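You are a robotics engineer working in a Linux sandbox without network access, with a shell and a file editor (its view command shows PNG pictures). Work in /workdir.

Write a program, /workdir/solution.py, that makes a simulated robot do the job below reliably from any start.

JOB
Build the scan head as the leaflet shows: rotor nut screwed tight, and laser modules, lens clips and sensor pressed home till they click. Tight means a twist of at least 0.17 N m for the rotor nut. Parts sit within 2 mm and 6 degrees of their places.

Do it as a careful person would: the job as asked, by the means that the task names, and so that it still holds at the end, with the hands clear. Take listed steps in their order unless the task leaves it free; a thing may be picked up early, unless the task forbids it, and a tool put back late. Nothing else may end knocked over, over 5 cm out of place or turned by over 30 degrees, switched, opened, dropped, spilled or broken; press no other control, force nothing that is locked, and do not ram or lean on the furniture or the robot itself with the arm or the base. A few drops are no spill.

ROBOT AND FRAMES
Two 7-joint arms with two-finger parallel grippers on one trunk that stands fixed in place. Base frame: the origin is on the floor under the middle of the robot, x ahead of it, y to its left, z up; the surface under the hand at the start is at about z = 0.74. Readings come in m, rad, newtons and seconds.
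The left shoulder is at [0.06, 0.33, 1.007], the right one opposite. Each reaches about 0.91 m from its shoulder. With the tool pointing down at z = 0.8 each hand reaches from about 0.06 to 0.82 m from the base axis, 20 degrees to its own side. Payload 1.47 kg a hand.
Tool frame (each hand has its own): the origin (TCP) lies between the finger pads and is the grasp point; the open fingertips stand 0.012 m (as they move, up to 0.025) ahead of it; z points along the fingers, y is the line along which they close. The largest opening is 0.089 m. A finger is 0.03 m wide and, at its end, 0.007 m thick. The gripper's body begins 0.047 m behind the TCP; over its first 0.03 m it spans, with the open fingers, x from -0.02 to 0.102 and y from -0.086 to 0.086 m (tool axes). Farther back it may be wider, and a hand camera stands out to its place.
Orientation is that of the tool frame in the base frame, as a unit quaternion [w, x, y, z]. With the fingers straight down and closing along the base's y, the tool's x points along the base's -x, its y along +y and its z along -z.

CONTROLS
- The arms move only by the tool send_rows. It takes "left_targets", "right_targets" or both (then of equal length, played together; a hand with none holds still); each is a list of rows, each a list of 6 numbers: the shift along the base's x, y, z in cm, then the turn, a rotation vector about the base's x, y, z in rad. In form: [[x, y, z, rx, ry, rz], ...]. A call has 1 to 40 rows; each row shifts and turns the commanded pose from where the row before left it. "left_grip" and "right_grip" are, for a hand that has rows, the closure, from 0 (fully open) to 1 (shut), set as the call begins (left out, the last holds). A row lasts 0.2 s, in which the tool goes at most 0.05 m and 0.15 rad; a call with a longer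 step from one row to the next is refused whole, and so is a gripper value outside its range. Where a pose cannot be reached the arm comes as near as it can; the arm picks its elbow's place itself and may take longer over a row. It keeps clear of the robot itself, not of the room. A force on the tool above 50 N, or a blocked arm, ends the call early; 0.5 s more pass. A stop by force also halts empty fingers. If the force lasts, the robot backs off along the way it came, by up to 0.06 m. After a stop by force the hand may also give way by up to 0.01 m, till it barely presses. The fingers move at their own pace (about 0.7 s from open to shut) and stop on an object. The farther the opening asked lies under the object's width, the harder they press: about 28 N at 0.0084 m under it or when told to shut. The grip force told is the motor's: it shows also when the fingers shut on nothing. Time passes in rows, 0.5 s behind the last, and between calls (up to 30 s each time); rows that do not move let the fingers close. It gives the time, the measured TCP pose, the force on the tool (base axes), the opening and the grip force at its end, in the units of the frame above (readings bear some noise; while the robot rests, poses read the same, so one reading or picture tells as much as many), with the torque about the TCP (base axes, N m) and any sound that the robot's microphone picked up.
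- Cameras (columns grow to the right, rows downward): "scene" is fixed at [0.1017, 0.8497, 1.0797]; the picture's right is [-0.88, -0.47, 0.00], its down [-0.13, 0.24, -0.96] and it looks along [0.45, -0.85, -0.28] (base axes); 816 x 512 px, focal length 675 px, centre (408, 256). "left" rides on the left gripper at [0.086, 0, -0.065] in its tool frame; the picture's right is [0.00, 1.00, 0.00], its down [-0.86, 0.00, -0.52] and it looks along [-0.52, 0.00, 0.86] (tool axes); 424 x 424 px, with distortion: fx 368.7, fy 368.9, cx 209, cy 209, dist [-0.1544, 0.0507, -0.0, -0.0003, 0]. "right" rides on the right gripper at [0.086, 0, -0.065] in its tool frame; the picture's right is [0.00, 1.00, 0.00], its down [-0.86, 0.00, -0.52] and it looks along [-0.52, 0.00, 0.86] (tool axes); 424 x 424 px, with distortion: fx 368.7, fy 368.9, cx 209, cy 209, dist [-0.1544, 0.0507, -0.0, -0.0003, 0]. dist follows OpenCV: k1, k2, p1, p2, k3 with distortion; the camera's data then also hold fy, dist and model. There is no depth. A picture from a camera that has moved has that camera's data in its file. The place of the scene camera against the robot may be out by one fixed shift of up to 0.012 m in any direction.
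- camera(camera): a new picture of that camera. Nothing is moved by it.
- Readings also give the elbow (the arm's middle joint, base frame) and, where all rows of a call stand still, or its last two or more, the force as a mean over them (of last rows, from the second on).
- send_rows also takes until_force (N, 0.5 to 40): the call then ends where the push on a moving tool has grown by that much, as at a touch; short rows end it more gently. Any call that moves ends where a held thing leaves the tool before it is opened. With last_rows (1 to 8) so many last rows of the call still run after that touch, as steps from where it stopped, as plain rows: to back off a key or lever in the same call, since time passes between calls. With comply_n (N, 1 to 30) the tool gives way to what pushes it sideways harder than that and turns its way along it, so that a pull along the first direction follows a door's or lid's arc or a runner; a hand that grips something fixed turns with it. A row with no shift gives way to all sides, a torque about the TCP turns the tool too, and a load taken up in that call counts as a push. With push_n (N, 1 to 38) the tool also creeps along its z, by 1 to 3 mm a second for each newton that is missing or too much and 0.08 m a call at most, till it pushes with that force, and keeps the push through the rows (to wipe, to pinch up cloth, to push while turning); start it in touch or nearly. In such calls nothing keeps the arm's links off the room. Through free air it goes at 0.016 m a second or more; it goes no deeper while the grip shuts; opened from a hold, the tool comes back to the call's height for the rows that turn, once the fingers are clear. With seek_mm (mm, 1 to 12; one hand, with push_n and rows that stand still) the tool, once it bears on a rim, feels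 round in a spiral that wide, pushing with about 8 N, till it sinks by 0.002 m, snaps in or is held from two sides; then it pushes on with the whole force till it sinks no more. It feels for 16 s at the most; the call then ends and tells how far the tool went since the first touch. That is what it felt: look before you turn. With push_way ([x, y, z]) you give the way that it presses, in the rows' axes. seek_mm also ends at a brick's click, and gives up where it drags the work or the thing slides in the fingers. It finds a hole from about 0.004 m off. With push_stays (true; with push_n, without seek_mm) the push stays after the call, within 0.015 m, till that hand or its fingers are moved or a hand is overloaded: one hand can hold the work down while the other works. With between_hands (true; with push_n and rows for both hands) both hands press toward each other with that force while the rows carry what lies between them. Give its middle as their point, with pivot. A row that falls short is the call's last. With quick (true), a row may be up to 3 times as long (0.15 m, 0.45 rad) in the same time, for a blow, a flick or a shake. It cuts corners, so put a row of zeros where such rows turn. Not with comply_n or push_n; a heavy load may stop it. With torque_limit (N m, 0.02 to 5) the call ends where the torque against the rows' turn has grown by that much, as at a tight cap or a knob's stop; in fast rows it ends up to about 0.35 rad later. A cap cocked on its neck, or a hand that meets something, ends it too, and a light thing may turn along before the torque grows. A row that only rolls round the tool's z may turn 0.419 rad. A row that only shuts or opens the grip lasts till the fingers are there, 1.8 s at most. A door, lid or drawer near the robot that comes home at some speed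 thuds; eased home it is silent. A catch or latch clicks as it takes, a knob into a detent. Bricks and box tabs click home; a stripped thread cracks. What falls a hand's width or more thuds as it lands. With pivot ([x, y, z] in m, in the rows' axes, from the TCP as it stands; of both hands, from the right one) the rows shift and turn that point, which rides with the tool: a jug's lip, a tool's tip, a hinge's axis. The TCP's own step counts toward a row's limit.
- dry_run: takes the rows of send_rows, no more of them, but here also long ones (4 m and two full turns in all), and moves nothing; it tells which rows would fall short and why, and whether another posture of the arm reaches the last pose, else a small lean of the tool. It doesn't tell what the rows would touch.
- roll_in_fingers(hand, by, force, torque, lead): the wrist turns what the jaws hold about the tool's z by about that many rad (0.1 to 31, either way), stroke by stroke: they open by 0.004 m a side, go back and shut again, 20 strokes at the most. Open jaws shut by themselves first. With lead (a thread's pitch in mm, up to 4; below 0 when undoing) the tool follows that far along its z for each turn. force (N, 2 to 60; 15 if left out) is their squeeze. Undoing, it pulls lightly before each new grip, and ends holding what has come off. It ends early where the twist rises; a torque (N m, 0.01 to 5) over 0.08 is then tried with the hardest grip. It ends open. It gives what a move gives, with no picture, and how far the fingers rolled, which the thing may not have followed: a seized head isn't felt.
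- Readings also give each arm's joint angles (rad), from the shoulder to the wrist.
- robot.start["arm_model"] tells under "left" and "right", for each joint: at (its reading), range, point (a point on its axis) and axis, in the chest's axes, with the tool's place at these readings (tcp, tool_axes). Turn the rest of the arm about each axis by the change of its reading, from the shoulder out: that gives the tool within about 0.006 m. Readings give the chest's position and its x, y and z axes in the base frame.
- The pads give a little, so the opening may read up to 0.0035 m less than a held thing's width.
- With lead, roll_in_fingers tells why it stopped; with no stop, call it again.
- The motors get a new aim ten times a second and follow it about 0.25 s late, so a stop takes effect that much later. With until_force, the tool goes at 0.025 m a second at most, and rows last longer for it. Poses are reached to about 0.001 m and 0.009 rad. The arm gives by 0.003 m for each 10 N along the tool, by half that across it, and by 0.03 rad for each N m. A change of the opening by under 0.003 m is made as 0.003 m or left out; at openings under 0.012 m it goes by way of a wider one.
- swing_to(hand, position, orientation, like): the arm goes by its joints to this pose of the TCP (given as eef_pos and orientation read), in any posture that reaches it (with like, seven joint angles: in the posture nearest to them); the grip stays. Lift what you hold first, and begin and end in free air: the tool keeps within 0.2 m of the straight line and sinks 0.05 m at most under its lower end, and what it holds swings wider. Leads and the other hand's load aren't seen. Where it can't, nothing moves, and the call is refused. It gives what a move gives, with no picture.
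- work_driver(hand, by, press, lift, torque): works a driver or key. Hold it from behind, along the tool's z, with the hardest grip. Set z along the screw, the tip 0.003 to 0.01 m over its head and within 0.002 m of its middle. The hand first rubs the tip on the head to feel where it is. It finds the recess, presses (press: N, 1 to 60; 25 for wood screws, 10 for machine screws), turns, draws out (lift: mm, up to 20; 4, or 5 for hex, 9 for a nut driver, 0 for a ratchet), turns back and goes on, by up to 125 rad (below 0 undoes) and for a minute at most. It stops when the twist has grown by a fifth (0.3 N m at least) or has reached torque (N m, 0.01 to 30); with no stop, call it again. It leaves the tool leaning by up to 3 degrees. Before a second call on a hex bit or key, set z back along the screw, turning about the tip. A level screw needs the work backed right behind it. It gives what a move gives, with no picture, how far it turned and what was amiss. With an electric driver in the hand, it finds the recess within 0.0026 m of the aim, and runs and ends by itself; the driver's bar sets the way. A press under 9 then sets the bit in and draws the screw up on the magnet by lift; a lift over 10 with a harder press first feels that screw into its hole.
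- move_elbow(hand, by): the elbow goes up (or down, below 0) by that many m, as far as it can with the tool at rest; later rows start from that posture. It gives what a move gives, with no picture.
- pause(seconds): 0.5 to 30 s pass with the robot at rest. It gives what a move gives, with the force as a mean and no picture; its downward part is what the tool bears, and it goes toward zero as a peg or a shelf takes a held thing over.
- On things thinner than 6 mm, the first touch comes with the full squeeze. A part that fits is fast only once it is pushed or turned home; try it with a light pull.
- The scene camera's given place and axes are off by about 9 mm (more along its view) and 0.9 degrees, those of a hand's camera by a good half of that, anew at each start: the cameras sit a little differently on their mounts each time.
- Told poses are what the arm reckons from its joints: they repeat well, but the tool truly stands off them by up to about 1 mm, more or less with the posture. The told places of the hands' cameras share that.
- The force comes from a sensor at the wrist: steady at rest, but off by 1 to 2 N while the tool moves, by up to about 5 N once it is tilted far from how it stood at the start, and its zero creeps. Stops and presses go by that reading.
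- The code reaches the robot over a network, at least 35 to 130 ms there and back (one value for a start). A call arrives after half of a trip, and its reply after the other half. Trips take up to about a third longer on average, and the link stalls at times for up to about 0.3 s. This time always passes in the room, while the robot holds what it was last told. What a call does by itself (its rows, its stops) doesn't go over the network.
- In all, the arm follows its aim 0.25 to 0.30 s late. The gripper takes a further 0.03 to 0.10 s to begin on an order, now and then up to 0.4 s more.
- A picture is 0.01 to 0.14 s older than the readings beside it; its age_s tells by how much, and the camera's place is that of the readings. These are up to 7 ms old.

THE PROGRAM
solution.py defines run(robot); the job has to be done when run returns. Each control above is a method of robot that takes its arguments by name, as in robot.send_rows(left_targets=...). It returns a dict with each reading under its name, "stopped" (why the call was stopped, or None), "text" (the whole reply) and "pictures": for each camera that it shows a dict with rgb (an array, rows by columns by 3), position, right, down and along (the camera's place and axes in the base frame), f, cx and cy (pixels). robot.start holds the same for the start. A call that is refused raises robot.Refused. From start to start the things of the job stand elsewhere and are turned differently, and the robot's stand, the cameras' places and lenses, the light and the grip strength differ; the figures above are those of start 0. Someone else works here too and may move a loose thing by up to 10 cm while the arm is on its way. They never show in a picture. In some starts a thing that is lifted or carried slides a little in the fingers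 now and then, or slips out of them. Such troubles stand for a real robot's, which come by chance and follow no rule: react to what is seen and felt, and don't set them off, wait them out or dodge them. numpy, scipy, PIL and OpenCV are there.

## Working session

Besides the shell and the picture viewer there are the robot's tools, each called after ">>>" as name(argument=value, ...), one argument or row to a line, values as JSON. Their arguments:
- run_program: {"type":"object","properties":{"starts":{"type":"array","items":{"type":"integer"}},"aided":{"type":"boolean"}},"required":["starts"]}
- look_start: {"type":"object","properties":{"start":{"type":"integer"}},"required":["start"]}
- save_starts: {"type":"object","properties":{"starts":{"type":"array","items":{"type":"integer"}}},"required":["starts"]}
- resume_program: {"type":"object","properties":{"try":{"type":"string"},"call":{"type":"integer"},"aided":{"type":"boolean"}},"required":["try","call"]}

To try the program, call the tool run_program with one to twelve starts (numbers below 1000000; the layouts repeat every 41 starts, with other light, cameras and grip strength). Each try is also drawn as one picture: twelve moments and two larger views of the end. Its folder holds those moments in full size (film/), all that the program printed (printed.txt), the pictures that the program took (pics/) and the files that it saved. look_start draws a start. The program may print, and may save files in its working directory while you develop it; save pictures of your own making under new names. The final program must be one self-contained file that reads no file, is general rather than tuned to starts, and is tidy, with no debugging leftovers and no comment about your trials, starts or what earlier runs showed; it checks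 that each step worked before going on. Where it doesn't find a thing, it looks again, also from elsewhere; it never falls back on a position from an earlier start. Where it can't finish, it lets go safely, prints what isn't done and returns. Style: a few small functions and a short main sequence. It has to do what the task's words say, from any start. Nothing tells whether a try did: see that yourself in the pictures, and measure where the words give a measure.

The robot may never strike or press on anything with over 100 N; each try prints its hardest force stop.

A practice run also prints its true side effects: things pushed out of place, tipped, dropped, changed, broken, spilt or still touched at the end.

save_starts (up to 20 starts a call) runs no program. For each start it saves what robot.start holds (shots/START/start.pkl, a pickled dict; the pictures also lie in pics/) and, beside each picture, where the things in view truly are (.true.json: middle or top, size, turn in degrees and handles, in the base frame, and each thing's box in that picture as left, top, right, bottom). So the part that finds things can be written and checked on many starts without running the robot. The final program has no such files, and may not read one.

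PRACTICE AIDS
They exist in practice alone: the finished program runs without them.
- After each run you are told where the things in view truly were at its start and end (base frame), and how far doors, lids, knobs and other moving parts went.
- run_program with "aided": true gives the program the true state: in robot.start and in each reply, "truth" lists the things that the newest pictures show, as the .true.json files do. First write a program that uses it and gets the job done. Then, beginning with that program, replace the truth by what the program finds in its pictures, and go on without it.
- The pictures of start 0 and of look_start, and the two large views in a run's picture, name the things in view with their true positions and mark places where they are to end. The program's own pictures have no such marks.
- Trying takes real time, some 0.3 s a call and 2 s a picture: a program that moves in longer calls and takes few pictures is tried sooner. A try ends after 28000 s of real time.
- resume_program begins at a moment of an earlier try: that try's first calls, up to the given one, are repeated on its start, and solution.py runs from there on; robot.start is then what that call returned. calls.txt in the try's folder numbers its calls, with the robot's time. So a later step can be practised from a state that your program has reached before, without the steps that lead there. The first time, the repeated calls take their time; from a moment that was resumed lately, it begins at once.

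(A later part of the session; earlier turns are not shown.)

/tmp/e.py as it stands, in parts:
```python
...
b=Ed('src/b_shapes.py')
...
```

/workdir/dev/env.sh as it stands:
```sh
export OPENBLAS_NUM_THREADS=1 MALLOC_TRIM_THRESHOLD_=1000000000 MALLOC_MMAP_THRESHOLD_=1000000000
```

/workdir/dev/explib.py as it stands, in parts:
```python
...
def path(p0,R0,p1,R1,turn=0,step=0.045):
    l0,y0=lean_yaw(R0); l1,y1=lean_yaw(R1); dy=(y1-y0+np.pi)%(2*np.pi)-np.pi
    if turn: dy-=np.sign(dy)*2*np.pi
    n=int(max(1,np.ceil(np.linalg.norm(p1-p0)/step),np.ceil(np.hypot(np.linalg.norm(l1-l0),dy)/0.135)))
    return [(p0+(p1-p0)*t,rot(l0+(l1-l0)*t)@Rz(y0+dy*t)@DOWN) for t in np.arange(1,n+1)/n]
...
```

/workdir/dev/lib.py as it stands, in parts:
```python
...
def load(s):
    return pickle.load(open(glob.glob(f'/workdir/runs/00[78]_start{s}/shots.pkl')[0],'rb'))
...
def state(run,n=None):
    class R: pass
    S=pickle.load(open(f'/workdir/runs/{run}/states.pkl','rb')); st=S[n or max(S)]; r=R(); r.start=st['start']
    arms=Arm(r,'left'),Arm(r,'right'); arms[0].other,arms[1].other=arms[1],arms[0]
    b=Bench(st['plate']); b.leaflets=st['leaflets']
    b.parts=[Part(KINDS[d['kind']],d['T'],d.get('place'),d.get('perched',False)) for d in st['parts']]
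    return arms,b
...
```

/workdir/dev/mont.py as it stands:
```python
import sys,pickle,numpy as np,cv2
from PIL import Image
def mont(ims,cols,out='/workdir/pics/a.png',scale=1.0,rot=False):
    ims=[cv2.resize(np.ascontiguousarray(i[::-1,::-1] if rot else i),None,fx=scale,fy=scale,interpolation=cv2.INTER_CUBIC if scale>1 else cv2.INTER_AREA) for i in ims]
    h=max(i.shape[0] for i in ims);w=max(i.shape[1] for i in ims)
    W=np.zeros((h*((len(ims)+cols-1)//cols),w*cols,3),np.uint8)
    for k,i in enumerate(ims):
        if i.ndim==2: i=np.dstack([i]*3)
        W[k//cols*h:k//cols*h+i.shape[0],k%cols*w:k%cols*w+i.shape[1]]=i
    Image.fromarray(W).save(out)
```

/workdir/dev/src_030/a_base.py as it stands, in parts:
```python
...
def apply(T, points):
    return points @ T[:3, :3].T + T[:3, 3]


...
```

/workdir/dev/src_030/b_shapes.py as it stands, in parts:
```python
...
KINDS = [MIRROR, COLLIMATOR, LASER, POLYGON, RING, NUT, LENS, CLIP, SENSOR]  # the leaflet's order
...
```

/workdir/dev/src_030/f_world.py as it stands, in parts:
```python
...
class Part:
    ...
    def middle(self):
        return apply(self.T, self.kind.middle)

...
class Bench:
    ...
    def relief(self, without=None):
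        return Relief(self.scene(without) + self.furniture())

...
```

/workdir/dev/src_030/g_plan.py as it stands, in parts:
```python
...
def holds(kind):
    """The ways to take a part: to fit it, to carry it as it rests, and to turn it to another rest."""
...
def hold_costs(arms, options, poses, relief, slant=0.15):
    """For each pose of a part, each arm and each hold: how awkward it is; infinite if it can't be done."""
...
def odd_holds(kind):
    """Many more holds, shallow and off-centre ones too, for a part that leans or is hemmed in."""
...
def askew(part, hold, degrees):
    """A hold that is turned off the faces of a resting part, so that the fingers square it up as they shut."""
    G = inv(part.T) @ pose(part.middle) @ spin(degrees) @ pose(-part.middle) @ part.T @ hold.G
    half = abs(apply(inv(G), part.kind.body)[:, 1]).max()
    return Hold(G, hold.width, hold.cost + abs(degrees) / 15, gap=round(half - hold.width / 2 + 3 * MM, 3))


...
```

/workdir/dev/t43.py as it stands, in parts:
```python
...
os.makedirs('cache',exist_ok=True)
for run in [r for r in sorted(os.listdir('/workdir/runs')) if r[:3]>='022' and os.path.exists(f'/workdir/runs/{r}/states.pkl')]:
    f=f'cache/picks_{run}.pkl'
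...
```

```bash
cd /workdir/runs; for f in 02[6-8]*/log.txt 030*/log.txt; do grep -A3 "SLIDE clamp ring" $f | grep -h "#" | sed "s|^ *|$(dirname $f | cut -c1-12) |" | grep -v "_grip" | sed 's/ M=\[[^]]*\]//; s/STOP the force on the tool changed by as much as was asked/STOPF/; s/the right tool went since the first touch//; s/the left tool went since the first touch//' | cut -c1-220; done
```

```text
026_start33 #484 send r 14 {'until_force': 4} t=970 p=[ 561.6 -125.1  825.3] F=[-1.4 -0.3  0.3] w=24.8 STOPF 
026_start33 #485 send r 1 {'push_n': 8, 'seek_mm': 3} t=974 p=[ 561.1 -125.3  806.6] F=[-1.6 -0.3  1. ] w=24.8 STOP it sank and bears again, or is held from two sides : [-0.0008, -0.0004, -0.0188]
026_start36 #535 send r 14 {'until_force': 4} t=1184 p=[ 662.7 -275.5  806.3] F=[-0.7  0.5 -0.1] w=25.7 STOPF 
026_start36 fit[sits_right] pic#538 share=0.89/82 moved=[ 0.41  0.22  0.02 -3.23  0.38  0.16] truth-prior=[0.01 0.4  1.1 ] tilt=0 yaw=28.0
026_start37 #485 send r 14 {'until_force': 4} t=970 p=[ 561.8 -124.8  806.1] F=[0.2 0.7 0.6] w=24.9 STOPF 
026_start37 fit[sits_right] pic#488 share=0.77/85 moved=[ 0.1  -0.11  0.23  0.38 -2.06  0.02] truth-prior=[ 0.04 -0.25  1.02] tilt=0 yaw=175.0
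026_start38 #565 send r 14 {'until_force': 4} t=1246 p=[ 660.4 -173.6  825.5] F=[ 0.4 -0.8  0.7] w=25.7 STOPF 
026_start38 #566 send r 1 {'push_n': 8, 'seek_mm': 3} t=1250 p=[ 660.6 -174.   811.2] F=[ 2.1 -0.4 -2.5] w=24.7 STOP it sank and bears again, or is held from two sides : [-0.0002, -0.0006, -0.0139]
026_start38 #586 send r 14 {'until_force': 4} t=1302 p=[ 660.3 -173.9  825.4] F=[-0.3 -1.   0.8] w=25.7 STOPF 
026_start38 #587 send r 1 {'push_n': 8, 'seek_mm': 3} t=1306 p=[ 660.8 -173.9  813.4] F=[ 0.6 -0.6  0.5] w=24.7 STOP it sank and bears again, or is held from two sides : [-0.0003, -0.0005, -0.0111]
026_start38 #607 send r 14 {'until_force': 4} t=1352 p=[ 660.1 -174.5  824.4] F=[ 0.5 -1.1  0. ] w=25.7 STOPF 
026_start38 #608 send r 1 {'push_n': 8, 'seek_mm': 3} t=1355 p=[ 660.2 -174.4  817.2] F=[ 0.9 -1.1  0.7] w=24.7 STOP it sank and bears again, or is held from two sides : [-0.0008, -0.0005, -0.0076]
026_start38 #628 send r 14 {'until_force': 4} t=1403 p=[ 660.2 -174.   824.8] F=[ 0.3 -1.5  0.7] w=25.7 STOPF 
026_start38 #629 send r 1 {'push_n': 8, 'seek_mm': 3} t=1407 p=[ 659.9 -174.3  805.3] F=[ 0.6 -0.7  1.6] w=24.7 STOP it sank and bears again, or is held from two sides : [-0.001, -0.0005, -0.0191]
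026_start39 #546 send r 14 {'until_force': 4} t=1316 p=[ 562.2 -276.7  806.3] F=[-0.7 -0.2  0.3] w=25.5 STOPF 
026_start39 fit[sits_right] pic#549 share=0.81/80 moved=[ 0.24 -0.07  0.22 -1.18 -0.69 -0.19] truth-prior=[-0.13  1.56  0.86] tilt=0 yaw=90.0
026_start41 #541 send l 14 {'until_force': 4} t=1107 p=[461.1 -25.5 806.4] F=[0.3 0.8 0.4] w=26.0 STOPF 
026_start41 fit[sits_right] pic#544 share=0.67/87 moved=[ 0.17 -0.45  0.37 -1.31  1.7  -0.34] truth-prior=[0.98 0.19 1.22] tilt=0 yaw=-56.0
026_start42 #780 send r 14 {'until_force': 4} t=1771 p=[ 612.2 -225.5  806.2] F=[-0.2  0.   0.4] w=26.1 STOPF 
026_start42 fit[sits_right] pic#783 share=0.83/72 moved=[ 0.58  0.02  0.16 -0.37 -1.03 -0.2 ] truth-prior=[-0.66  0.53  1.78] tilt=0 yaw=88.0
026_start43 #536 send r 14 {'until_force': 4} t=1311 p=[ 611.9 -125.7  824.8] F=[ 0.  -0.1  0. ] w=25.0 STOPF 
026_start43 #537 send r 1 {'push_n': 8, 'seek_mm': 3} t=1315 p=[ 611.6 -125.7  805.4] F=[-0.1  0.3  0.3] w=25.0 STOP it sank and bears again, or is held from two sides : [-0.001, -0.0001, -0.0192]
026_start45 #462 send r 14 {'until_force': 4} t=928 p=[609.5 -76.9 824.8] F=[ 0.1 -0.8  0.4] w=26.0 STOPF 
026_start45 #463 send r 1 {'push_n': 8, 'seek_mm': 3} t=932 p=[608.5 -77.1 805.4] F=[0.6 0.1 1.7] w=25.7 STOP it sank and bears again, or is held from two sides : [-0.0011, -0.0006, -0.0191]
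027_start46 #504 send r 14 {'until_force': 4} t=994 p=[ 612.2 -124.7  806.6] F=[-1.3 -0.2  3.8] w=25.6  
027_start46 fit[sits_right] pic#507 share=0.87/81 moved=[ 0.42 -0.24 -0.05 -2.78  0.77  0.15] truth-prior=[-0.05  0.09  1.07] tilt=0 yaw=-26.0
027_start47 #503 send r 14 {'until_force': 4} t=991 p=[ 561.7 -275.   806.4] F=[-0.2  0.8  0.5] w=25.3 STOPF 
027_start47 fit[sits_right] pic#506 share=0.78/88 moved=[ 0.42  0.57  0.49 -0.48  0.16  0.26] truth-prior=[0.36 0.62 0.85] tilt=0 yaw=135.0
027_start48 #504 send r 14 {'until_force': 4} t=990 p=[ 562.7 -274.9  813.4] F=[ 1.3  1.4 -1.2] w=25.9 STOPF 
027_start48 #505 send r 1 {'push_n': 8, 'seek_mm': 3} t=999 p=[ 563.1 -274.5  806.4] F=[0.  0.3 0.5] w=25.9 STOP it sank and bears again, or is held from two sides : [0.0005, 0.0007, -0.0002]
027_start50 #464 send r 14 {'until_force': 4} t=867 p=[ 611.9 -174.7  805.9] F=[-0.1  0.7 -0.2] w=25.9 STOPF 
027_start50 fit[sits_right] pic#467 share=0.95/87 moved=[ 0.66  0.31  1.49 -0.21 -2.94 -0.37] truth-prior=[ 0.22 -0.22  2.07] tilt=0 yaw=-60.0
027_start51 #494 send r 14 {'until_force': 4} t=930 p=[ 612.  -125.2  813.1] F=[-1.   1.1  0.2] w=25.7 STOPF 
027_start51 #495 send r 1 {'push_n': 8, 'seek_mm': 3} t=942 p=[ 611.5 -125.4  805.4] F=[-0.3  1.2  1. ] w=24.8 STOP it sank and bears again, or is held from two sides : [-0.001, -0.0003, -0.0011]
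027_start52 #447 send r 14 {'until_force': 4} t=816 p=[ 562.1 -223.4  824.4] F=[-0.6 -0.7 -0.1] w=24.8 STOPF 
027_start52 #448 send r 1 {'push_n': 8, 'seek_mm': 3} t=820 p=[ 561.5 -224.1  805.7] F=[-0.3 -0.8  0.8] w=24.8 STOP it sank and bears again, or is held from two sides : [-0.0006, -0.0005, -0.0189]
028_start123 #547 send l 14 {'until_force': 4} t=1109 p=[462.5 -25.5 825.3] F=[-0.3  0.3  0.4] w=24.8 STOPF 
028_start123 #548 send l 1 {'push_n': 8, 'seek_mm': 3} t=1113 p=[461.6 -25.1 806.3] F=[0.  0.3 1. ] w=24.8 STOP it sank and bears again, or is held from two sides : [-0.0009, 0.0002, -0.0189]
028_start53 #515 send r 14 {'until_force': 4} t=1044 p=[ 563.  -125.5  826. ] F=[-0.5 -1.  -0.3] w=26.0 STOPF 
028_start53 #516 send r 1 {'push_n': 8, 'seek_mm': 3} t=1049 p=[ 561.7 -126.3  805.1] F=[-0.7 -0.4  1.2] w=26.0 STOP it sank and bears again, or is held from two sides : [-0.0014, -0.0009, -0.0202]
028_start54 #479 send r 14 {'until_force': 4} t=898 p=[611.6 -74.7 825. ] F=[-1.  -0.1 -0.1] w=25.8 STOPF 
028_start54 #480 send r 1 {'push_n': 8, 'seek_mm': 3} t=902 p=[610.5 -75.3 805.6] F=[-0.9 -0.3  0.8] w=25.8 STOP it sank and bears again, or is held from two sides : [-0.0014, -0.0005, -0.0188]
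028_start55 #504 send r 14 {'until_force': 4} t=1007 p=[ 661.4 -174.9  824.5] F=[ 0.3  0.1 -0.1] w=25.0 STOPF 
028_start55 #505 send r 1 {'push_n': 8, 'seek_mm': 3} t=1011 p=[ 660.8 -175.2  805.8] F=[ 0.6 -0.9  1.8] w=25.0 STOP it sank and bears again, or is held from two sides : [-0.0008, 0.0, -0.0074]
028_start56 #758 send r 14 {'until_force': 4} t=1586 p=[ 662.5 -174.3  825.6] F=[-0.3  0.5  0.6] w=25.0 STOPF 
028_start56 #759 send r 1 {'push_n': 8, 'seek_mm': 3} t=1590 p=[ 661.5 -175.2  805.5] F=[-0.7  0.4  1.6] w=25.0 STOP it sank and bears again, or is held from two sides : [-0.0012, -0.0008, -0.0202]
028_start57 #486 send r 14 {'until_force': 4} t=1005 p=[ 562.9 -175.5  822.8] F=[ 3.2  1.7 -0.2] w=24.7 STOPF 
028_start57 #487 send r 1 {'push_n': 8, 'seek_mm': 3} t=1018 p=[ 563.8 -175.6  805.5] F=[1.2 1.7 1.7] w=24.7 STOP it sank and bears again, or is held from two sides : [0.0004, -0.0002, -0.0012]
028_start58 #501 send r 14 {'until_force': 4} t=1020 p=[ 660.6 -125.5  817.2] F=[ 0.8 -0.1 -0.3] w=26.0 STOPF 
028_start58 #502 send r 1 {'push_n': 8, 'seek_mm': 3} t=1030 p=[ 662.6 -125.2  805.4] F=[ 3.6  0.1 -0.5] w=24.8 STOP it sank and bears again, or is held from two sides : [0.0023, 0.0002, -0.001]
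028_start59 #526 send l 14 {'until_force': 4} t=1082 p=[562.7 -75.4 806.5] F=[-0.9  1.4  3.1] w=25.2  
028_start59 fit[sits_right] pic#529 share=0.86/84 moved=[ 0.26 -0.2   0.49 -2.67  0.14 -0.52] truth-prior=[-0.42  0.09  0.79] tilt=0 yaw=-14.0
030_start60 #581 send r 14 {'until_force': 4} t=1325 p=[ 562.7 -124.9  806.1] F=[-0.6 -1.7  3.3] w=25.5  
030_start60 fit[sits_right] pic#584 share=0.83/83 moved=[ 0.48  0.24  0.79  0.57 -1.94  0.04] truth-prior=[-0.19  0.05  0.59] tilt=0 yaw=73.0
030_start61 #500 send r 14 {'until_force': 4} t=1047 p=[ 662.  -123.5  826.3] F=[0.4 0.2 0.8] w=25.5 STOPF 
030_start61 #501 send r 1 {'push_n': 8, 'seek_mm': 3} t=1050 p=[ 661.4 -123.8  807.9] F=[0.5 0.3 2.1] w=25.5 STOP it sank and bears again, or is held from two sides : [-0.0005, -0.0001, -0.0073]
030_start62 #654 send r 14 {'until_force': 4} t=1483 p=[ 612.1 -224.8  813. ] F=[ 0.5  0.4 -0.3] w=24.8 STOPF 
030_start62 #655 send r 1 {'push_n': 8, 'seek_mm': 3} t=1491 p=[ 611.5 -225.1  805.7] F=[0.9 0.8 0.2] w=24.8 STOP it sank and bears again, or is held from two sides : [-0.0007, -0.0004, -0.0003]
030_start63 #587 send r 14 {'until_force': 4} t=1247 p=[ 562.4 -224.2  825.9] F=[-0.7  0.1  1. ] w=25.7 STOPF 
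030_start63 #588 send r 1 {'push_n': 8, 'seek_mm': 3} t=1255 p=[ 563.  -224.2  818.8] F=[-1.  -0.5  2.8] w=24.8 STOP it sank and bears again, or is held from two sides : [-0.0001, -0.0001, -0.0063]
030_start63 #610 send r 14 {'until_force': 4} t=1295 p=[ 562.4 -223.7  826.5] F=[-0.2 -0.3  1.4] w=26.1 STOPF 
030_start63 #611 send r 1 {'push_n': 8, 'seek_mm': 3} t=1298 p=[ 562.  -224.5  819.9] F=[-0.3 -0.6  1.9] w=25.7 STOP it sank and bears again, or is held from two sides : [-0.0006, -0.0008, -0.0056]
030_start63 #634 send r 14 {'until_force': 4} t=1338 p=[ 562.7 -224.   826.3] F=[-0.3  0.   1.9] w=25.7 STOPF 
030_start63 #635 send r 1 {'push_n': 8, 'seek_mm': 3} t=1343 p=[ 562.3 -224.6  820.1] F=[-0.2  0.1  2.7] w=24.8 STOP it sank and bears again, or is held from two sides : [-0.0013, -0.0009, -0.0059]
030_start63 #658 send r 14 {'until_force': 4} t=1382 p=[ 562.  -224.2  826.4] F=[-0.3 -0.4  1.2] w=26.1 STOPF 
030_start63 #659 send r 1 {'push_n': 8, 'seek_mm': 3} t=1387 p=[ 563.4 -224.   819.7] F=[-0.9 -0.2  2.2] w=24.8 STOP it sank and bears again, or is held from two sides : [-0.0001, 0.0001, -0.0055]
030_start63 #682 send r 14 {'until_force': 4} t=1428 p=[ 562.4 -224.   825.9] F=[-0.3 -0.5  1.3] w=26.1 STOPF 
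030_start63 #683 send r 1 {'push_n': 8, 'seek_mm': 3} t=1431 p=[ 562.2 -224.7  819.6] F=[-0.3 -0.8  2.1] w=25.7 STOP it sank and bears again, or is held from two sides : [-0.0009, -0.0008, -0.0061]
030_start63 #705 send r 14 {'until_force': 4} t=1472 p=[ 562.7 -224.5  825.2] F=[-0.9 -0.4  1.2] w=24.8 STOPF 
030_start63 #706 send r 1 {'push_n': 8, 'seek_mm': 3} t=1476 p=[ 561.2 -224.9  805.8] F=[-1.  -0.4  1.9] w=24.8 STOP it sank and bears again, or is held from two sides : [-0.0014, -0.0004, -0.0193]
030_start64 #553 send r 14 {'until_force': 4} t=1166 p=[562.  -74.7 806. ] F=[-0.4 -0.2 -0.7] w=25.2 STOPF 
030_start64 fit[sits_right] pic#556 share=0.85/75 moved=[ 0.22 -0.59  0.24  1.98 -1.23 -0.47] truth-prior=[ 0.05 -0.12  1.56] tilt=0 yaw=-4.0
030_start65 #556 send r 14 {'until_force': 4} t=1122 p=[ 662.1 -124.6  824.7] F=[-1.1  0.2 -0.8] w=24.8 STOPF 
030_start65 #557 send r 1 {'push_n': 8, 'seek_mm': 3} t=1126 p=[ 661.5 -124.9  806.1] F=[-0.7  0.4  0.3] w=24.8 STOP it sank and bears again, or is held from two sides : [-0.0008, -0.0004, -0.0189]
030_start66 #583 send r 14 {'until_force': 4} t=1290 p=[661.4 -76.8 815.4] F=[ 2.3  0.6 -1.5] w=26.0 STOPF 
030_start66 #584 send r 1 {'push_n': 8, 'seek_mm': 3} t=1299 p=[662.2 -76.  805.4] F=[ 0.  -0.4  0.2] w=26.0 STOP it sank and bears again, or is held from two sides : [0.0005, 0.0004, -0.0013]
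030_start67 #506 send r 14 {'until_force': 4} t=1016 p=[ 611.7 -125.   823.8] F=[-0.5 -1.2  0.9] w=24.7 STOPF 
030_start67 #507 send r 1 {'push_n': 8, 'seek_mm': 3} t=1021 p=[ 611.  -125.2  804.9] F=[-0.8 -1.2  1.8] w=24.7 STOP it sank and bears again, or is held from two sides : [-0.0006, -0.0005, -0.0189]
```

```bash
cd /workdir/dev; cat t16.py t53.py t55.py; ls cache | head -30; grep -h "seek_mm" ../runs/02[6-8]*/log.txt ../runs/030*/log.txt | sed 's/.*w=[0-9.]* //; s/the \(left\|right\) tool went.*//' | cut -c1-150 | sort | uniq -c | sort -rn
```

```text
from lib import *
class R: pass
tot=0
for run in sys.argv[1:]:
    S=pickle.load(open(f'/workdir/runs/{run}/states.pkl','rb')); st=S[min(S)]; r=R(); r.start=st['start']
    arms=Arm(r,'left'),Arm(r,'right'); b=Bench(st['plate']); b.leaflets=st['leaflets']; b.parts=[Part(KINDS[d['kind']],d['T']) for d in st['parts']]
    out=[]; t=time.time()
    for k in KINDS:
        for _ in k.seats:
            L=sorted(b.loose(k), key=lambda p: norm(p.middle - b.plate[:3, 3]) - p.T[2, 2])
            if not L: out.append('none'); continue
            p=L[0]; seq=''
            for i in range(7):
                s=next_step(arms,b,p)
                if not s: seq+='X'; break
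                p.T=s.goal; u=s.goal[2,:3]; seq+='xyz'[abs(u).argmax()] if u.sum()>0 else 'XYZ'[abs(u).argmax()]
                if s.place is not None: p.place=s.place; break
            if len(seq)>1: out.append(k.name[:4]+':'+seq)
    print(run,out,round(time.time()-t),flush=True)
from lib import *
def why(arms,b,p,options,slant):
    relief=b.relief(p); cnt={}
    for hold in options:
        T=p.T@hold.G; f,h=hand_points(hold.width,hold.gap)
        if not (T[2,2]<-.35 and abs(T[2,1])<slant): continue
        if relief.room(apply(T,f),1.5*MM)<=.3*MM: r='fingers'
        elif relief.room(apply(T,h),9*MM)<=3*MM: r='hand'
        else:
            r=[]
            for arm in arms:
                j,w,good=arm.postures(T[None]); j=j[0]; w=w[0]; err=norm(arm.chain(j[None])[0][0][:3,3]-T[:3,3]); s=norm(w-arm.shoulder)
                lim=np.minimum(j-arm.limits[:,0],arm.limits[:,1]-j)
                r.append('far' if s>.633 or err>MM else 'wx' if w[0]<=.14 else f'lim{lim.argmin()+1}' if lim.min()<=.14 else 'j6' if j[5]<=.25 else 'j1' if j[0]>=1.25 else 'j7' if abs(j[6])>=2.85 else 'wrist' if relief.room(w[None,None],.06)[0]<=.06 else 'OK')
            r='/'.join(r)
        cnt[r]=cnt.get(r,0)+1
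    return cnt
if __name__=='__main__':
  ims=[]
  for run,n,kind,at in (('026_start41',None,CLIP,(.258,-.315)),('026_start37',300,LASER,(.742,.249)),('026_start37',440,POLYGON,(.747,-.313)),('026_start33',560,CLIP,(.403,-.392))):
    S=pickle.load(open(f'/workdir/runs/{run}/states.pkl','rb')); n=max(k for k in S if k<=(n or 9999)); arms,b=state(run,n); p=min(b.loose(kind),key=lambda p:norm(p.middle[:2]-at))
    print(run,p.middle,apply(inv(b.plate),p.middle),p.T[2,:3],why(arms,b,p,holds(kind),.15),why(arms,b,p,odd_holds(kind),.7))
    r=b.relief(); im=cv2.applyColorMap((np.clip((r.maps[0]-BENCH_Z)/0.06,0,1)**0.6*255).astype('u1'),cv2.COLORMAP_VIRIDIS)[...,::-1]
    u,v=r.cells(p.middle); ims.append(cv2.resize(np.ascontiguousarray(im[v-85:v+85,u-85:u+85].transpose(1,0,2)[::-1,::-1]),None,fx=2,fy=2,interpolation=0))
  mont(ims,4)
# Monte Carlo: any kind, any yaw, at the places where parts were laid out; how often is there no hold?
from lib import *
from t53 import why
import collections
rng=np.random.default_rng(int(sys.argv[1])); runs=sorted(r for r in os.listdir('/workdir/runs') if r[:3] in('023','024','025','026'))[int(sys.argv[1])::2]
cnt=collections.Counter(); bad=[]
for run in runs:
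    try: S=pickle.load(open(f'/workdir/runs/{run}/states.pkl','rb'))
    except Exception as e: continue
    arms,b=state(run,min(S))
    for p in list(b.parts):
        if p.place is not None: continue
        m=p.middle; edge=m[0]>0.66 or m[0]<0.36 or abs(apply(inv(b.plate),m)[0])>0.3
        old=p.kind,p.T
        for rep in range(4 if edge else 1):
            side=apply(inv(b.plate),m)[0]>0.05
            k=rng.choice([POLYGON,RING,NUT,LENS,CLIP,CLIP,SENSOR] if side else [MIRROR,COLLIMATOR,LASER]) if rep else old[0]
            if k.radius>old[0].radius+0.004: k=old[0]
            p.kind=k; p.T=k.resting(k.rests[-1],*m[:2],rng.uniform(0,360))
            r=b.relief(p)
            if r.room(apply(p.T,k.outline)[None],3*MM)[0]<-1e-4: cnt['overlap']+=1; continue
            if np.isfinite(hold_costs(arms,holds(k),p.T[None],r)).any(): cnt['hold']+=1; continue
            n=np.isfinite(hold_costs(arms,odd_holds(k),p.T[None],r,0.7)).sum()
            cnt['odd' if n else 'none']+=1
            print(run,k.name,m[:2],apply(inv(b.plate),m)[:2],'odd',n,why(arms,b,p,odd_holds(k),.7) if n<8 else '',flush=True)
            bad.append((run,b.parts.index(p),KINDS.index(k),p.T,n))
        p.kind,p.T=old
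print(cnt); pickle.dump(bad,open(f'cache/nohold{sys.argv[1]}.pkl','wb'))
021_start3.pkl
021_start4.pkl
021_start5.pkl
021_start6.pkl
021_start7.pkl
021_start8.pkl
022_start10.pkl
022_start11.pkl
022_start12.pkl
022_start13.pkl
022_start14.pkl
022_start9.pkl
023_start15.pkl
023_start16.pkl
023_start17.pkl
023_start18.pkl
023_start19.pkl
023_start20.pkl
024_start21.pkl
024_start22.pkl
024_start23.pkl
024_start24.pkl
024_start25.pkl
024_start26.pkl
025_start27.pkl
025_start28.pkl
025_start29.pkl
025_start30.pkl
025_start31.pkl
025_start32.pkl
    401 STOP it sank and bears again, or is held from two sides 
     35  
      1 STOP the force on the tool passed its limit at 50 N (the readings are from after the stop) 
```

```bash
cd /workdir/dev; . ./env.sh; nproc; cat > t60.py <<'EOF'
# for every run: parts in the surveyed layout that have no plain hold
from lib import *
from t53 import why
runs=sorted(r for r in os.listdir('/workdir/runs') if r[:3]>='021' and os.path.exists(f'/workdir/runs/{r}/states.pkl'))[int(sys.argv[1])::int(sys.argv[2])]
for run in runs:
    try: S=pickle.load(open(f'/workdir/runs/{run}/states.pkl','rb')); arms,b=state(run,min(S))
    except Exception as e: continue
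    s=int(run.split('start')[1].split('_')[0])
    for p in list(b.parts):
        if p.place is not None or p not in b.parts: continue
        keep=b.parts; b.parts=[q for q in keep if KINDS.index(q.kind)>=KINDS.index(p.kind)]
        r=b.relief(p); n=np.isfinite(hold_costs(arms,holds(p.kind),p.T[None],r)).sum()
        if n==0:
            op=odd_holds(p.kind); n1=np.isfinite(hold_costs(arms,op,p.T[None],r,.7)).sum()
            op=[askew(p,h,d) for h in holds(p.kind) for d in (-35,-18,18,35)]; n2=np.isfinite(hold_costs(arms,op,p.T[None],r,.7)).sum()
            print(run,'layout',s%41,p.kind.name,p.middle[:2],apply(inv(b.plate),p.middle)[:2],'odd',n1,'askew',n2,flush=True)
        b.parts=keep
EOF
for i in 0 1 2 3; do python t60.py $i 4 > /tmp/t60_$i.txt 2>&1 & done; wait; cat /tmp/t60_*.txt | sort -k3 -n
```

```text
2
026_start41 layout 0 sensor [ 0.63 -0.24] [0.32 0.23] odd 2 askew 4
027_start82 layout 0 sensor [ 0.63 -0.24] [0.32 0.23] odd 2 askew 5
028_start123 layout 0 sensor [ 0.63 -0.24] [0.32 0.23] odd 2 askew 4
022_start14 layout 14 collimator lens [ 0.77 -0.06] [-0.01  0.17] odd 0 askew 0
022_start14 layout 14 long scan lens [ 0.75 -0.1 ] [0.03 0.15] odd 0 askew 8
028_start55 layout 14 long scan lens [ 0.75 -0.1 ] [0.03 0.15] odd 0 askew 6
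023_start20 layout 20 long scan lens [ 0.8  -0.31] [0.29 0.2 ] odd 0 askew 0
030_start61 layout 20 long scan lens [ 0.8  -0.31] [0.29 0.2 ] odd 0 askew 0
024_start22 layout 22 collimator lens [0.66 0.12] [-0.24  0.16] odd 171 askew 0
024_start24 layout 24 laser module [0.9  0.23] [-0.25  0.3 ] odd 1 askew 2
030_start65 layout 24 laser module [0.9  0.23] [-0.25  0.3 ] odd 3 askew 2
025_start28 layout 28 laser module [0.75 0.23] [-0.3   0.25] odd 12 askew 0
025_start28 layout 28 lens clip [ 0.69 -0.37] [0.3  0.19] odd 12 askew 8
025_start29 layout 29 clamp ring [ 0.69 -0.27] [0.2  0.18] odd 12 askew 2
025_start30 layout 30 clamp ring [ 0.78 -0.22] [0.2  0.28] odd 26 askew 0
025_start32 layout 32 collimator lens [0.42 0.15] [-0.17 -0.08] odd 320 askew 0
026_start33 layout 33 lens clip [ 0.4  -0.39] [ 0.37 -0.1 ] odd 20 askew 19
026_start37 layout 37 laser module [0.74 0.25] [-0.27  0.24] odd 25 askew 8
026_start37 layout 37 polygon mirror [ 0.75 -0.31] [0.29 0.25] odd 6 askew 4
```

```bash
cd /workdir/dev; . ./env.sh; grep -n "bench.plate\|self.plate" src/*.py | cut -c1-170; sed -n '/put_in \[.*/,$p' ../runs/030_start60/log.txt | grep -n "rotor nut did not" ; grep -n "TROUBLE" ../runs/030_start60/log.txt | head -20; grep -B6 -A3 "TROUBLE put_in a \(lens clip\|long scan lens\|beam mirror\) did not" ../runs/02[6-8]*/log.txt ../runs/030*/log.txt | grep "SLIDE\|send . [0-9]* {'\(until_force': 4\|push\)" | sed 's/ M=\[[^]]*\]//; s/STOP the force on the tool changed by as much as was asked/STOPF/; s/the \(right\|left\) tool went since the first touch//; s|../runs/||; s|/log.txt||; s/it sank and bears again, or is held from two sides/SANK/' | cut -c1-200
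```

```text
src/f_world.py:27:        self.plate, self.parts = plate, []
src/f_world.py:33:        return [(BASE_PLATE, self.plate)] + [(p.kind.model, p.T) for p in self.parts if p is not without]
src/f_world.py:36:        return [(FURNITURE, self.plate)] + [(LEAFLET, T) for T in self.leaflets]
src/f_world.py:60:        x, y, _ = apply(inv(self.plate), spot)
src/g_plan.py:127:    places = [(i, bench.plate @ kind.seats[i] @ spin(360 * k / kind.folds))
src/g_plan.py:135:        spare, risks = spare_poses(kind, [Z] * 3 + kind.rests + kind.falls, bench.plate, relief, seed)
src/g_plan.py:176:        spare, risks = spare_poses(kind, [face], bench.plate, relief, seed)
src/h_travel.py:113:    spot, sightings = apply(bench.plate, np.array([-0.05 * np.sign(arm.shoulder[1]), -0.02, 0])), []
src/h_travel.py:116:        found = view and fit(BASE_PLATE, bench.plate, [view], [], ROUGHLY, FROM_AFAR)
src/h_travel.py:119:            arm.correction, bench.plate = calibrated(sightings, bench.plate)
src/h_travel.py:132:            views.append(look_at([arm], bench, apply(bench.plate, np.array([side * x, y, 0])), 0.34, (0.5, 0.3)))
src/h_travel.py:133:    bench.leaflets = [find_leaflet([view for view in views[1::4] + views[2::4] if view], bench.plate)]
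src/h_travel.py:143:    found = fit(BASE_PLATE, bench.plate, views, others, spread(2, 1, 0.3, 0.3), (8, 5, 3, 2))
src/h_travel.py:144:    return found.T if found.share > 0.45 else bench.plate
src/h_travel.py:152:        shift = bench.plate @ inv(plate_seen(own, bench, bench.scene()[1:]))
src/h_travel.py:231:    spots = apply(bench.plate, np.array(list(product(np.linspace(-0.38, 0.38, 5), (-0.13, 0.02, 0.17, 0.3), [-0.014]))))
src/i_acts.py:49:    risks = exposure(apply(inv(bench.plate), part.middle + shifts)) + 0.2 * norm(shifts, axis=1)
src/i_acts.py:94:    return plate_seen([view], bench, others) @ inv(bench.plate) @ place
src/z_main.py:16:        bench.loose(kind), key=lambda part: norm(part.middle - bench.plate[:3, 3]) - part.T[2, :3] @ (0, 0.5, 1))
src/z_main.py:86:    look_at(arms[1:], bench, bench.plate[:3, 3], 0.36)
489:   TROUBLE put_in a rotor nut did not go in
544:    TROUBLE screw the rotor nut did not get tight
545:   TROUBLE put_in the rotor nut did not get tight
123:   TROUBLE set_down there is no free way
378:   TROUBLE set_down a move was stopped: stopped (right hand): the held thing left the tool; the commanded pose is now the measured one
511:   TROUBLE put_in a rotor nut did not go in
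516:    TROUBLE set_down a move was stopped: stopped in row 1 (right hand): the held thing left the tool; the commanded pose is now the measured one
566:    TROUBLE screw the rotor nut did not get tight
567:   TROUBLE put_in the rotor nut did not get tight
026_start34-   SLIDE beam mirror tool frame [-1.36 -0.52  5.1 ] tilt 0
026_start34-   #167 send l 7 {'until_force': 4} t=331 p=[645.3  14.6 801.4] F=[ 0.  -0.9  0.4] w=12.1 STOPF 
026_start34-   #168 send l 1 {'push_n': 8, 'seek_mm': 3} t=338 p=[643.9  15.1 802. ] F=[ 0.4 -0.9  0.3] w=12.1 STOP SANK : [-0.0015, 0.0004, 0.0005]
026_start36-   SLIDE long scan lens tool frame [-0.92  0.01 -0.58] tilt 0
026_start36-   #569 send r 17 {'until_force': 4} t=1409 p=[ 578.7 -270.3  814. ] F=[-0.5  0.4 -0.5] w=24.0 STOPF 
026_start36-   #570 send r 1 {'push_n': 8, 'seek_mm': 3} t=1413 p=[ 578.3 -268.7  803.5] F=[ 0.1  0.7 -0.3] w=24.0 STOP SANK : [-0.0005, 0.0015, -0.0101]
026_start36-   #622 send r 10 {'until_force': 4} t=1530 p=[ 577.9 -310.3  813.3] F=[-0.4  0.6 -0.9] w=29.5 STOPF 
026_start36-   #623 send r 1 {'push_n': 18, 'seek_mm': 3} t=1537 p=[ 577.3 -309.9  811.9] F=[ 0.2  0.8 -1. ] w=29.5 STOP SANK : [-0.0011, 0.0005, -0.0014]
026_start38-   #758 send r 10 {'until_force': 4} t=1858 p=[ 576.9 -128.4  814.9] F=[ 1.  -1.2  0.2] w=29.5 STOPF 
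026_start38-   #759 send r 1 {'push_n': 18, 'seek_mm': 3} t=1865 p=[ 573.9 -130.3  812. ] F=[ 0.5 -1.4  1.1] w=29.5 STOP SANK : [-0.003, -0.0022, -0.0015]
026_start39-   SLIDE long scan lens tool frame [ 0.08 -0.3   2.83] tilt 2
026_start39-   #583 send r 17 {'until_force': 4} t=1543 p=[ 478.1 -272.   815.9] F=[-0.3  0.1 -0.7] w=24.1 STOPF 
026_start39-   #584 send r 1 {'push_n': 8, 'seek_mm': 3} t=1546 p=[ 478.3 -269.7  806.2] F=[ 0.1  0.  -0.7] w=24.1 STOP SANK : [-0.0001, 0.0013, -0.008]
027_start46-   SLIDE long scan lens tool frame [-2.72 -0.18  0.95] tilt 1
027_start46-   #540 send r 17 {'until_force': 4} t=1211 p=[ 528.5 -120.2  814.9] F=[ 0.3 -0.2  0.9] w=23.9 STOPF 
027_start46-   #541 send r 1 {'push_n': 8, 'seek_mm': 3} t=1216 p=[ 527.8 -117.7  807.5] F=[ 1.2  0.4 -1.1] w=23.9 STOP SANK : [-0.001, 0.002, -0.0071]
027_start49-   SLIDE beam mirror tool frame [-0.93 -0.01  5.57] tilt 0
027_start49-   #58 send l 7 {'until_force': 4} t=109 p=[544.7 115.4 806.8] F=[-0.2 -0.2  0.2] w=11.9 STOPF 
027_start49-   #59 send l 1 {'push_n': 8, 'seek_mm': 3} t=112 p=[544.7 115.9 801.6] F=[-0.2  0.1  1. ] w=11.9 STOP SANK : [-0.0004, 0.0005, -0.005]
027_start52-   #632 send r 10 {'until_force': 4} t=1346 p=[ 478.1 -259.2  813.1] F=[-0.2 -0.3  0.1] w=29.6 STOPF 
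027_start52-   #633 send r 1 {'push_n': 18, 'seek_mm': 3} t=1361 p=[ 478.  -260.8  801.7] F=[ 0.9 -0.2  1. ] w=29.9 STOP the force on the tool passed its limit at 50 N (the readings are from after the
027_start52-   #634 send r 8 {'push_n': 30} t=1363 p=[ 478.3 -260.8  801.3] F=[-12.4  -3.3  29.8] w=29.9  stops so far: 1, the hardest at 50 N
028_start55-   #594 send r 10 {'until_force': 4} t=1329 p=[ 575.  -209.8  813. ] F=[0.8 0.  0.3] w=29.6 STOPF 
028_start55-   #595 send r 1 {'push_n': 18, 'seek_mm': 3} t=1338 p=[ 575.2 -211.8  810.3] F=[0.6 0.  1.6] w=30.0 STOP SANK : [0.0, -0.002, -0.0027]
030_start64-   #681 send l 10 {'until_force': 4} t=1580 p=[477.2 -30.4 814. ] F=[-0.4 -0.8 -0.1] w=29.6 STOPF 
030_start64-   #682 send l 1 {'push_n': 18, 'seek_mm': 3} t=1587 p=[476.2 -30.6 812.9] F=[-0.5 -0.7 -0.5] w=29.6 STOP SANK : [-0.0009, 0.0001, -0.0007]
```

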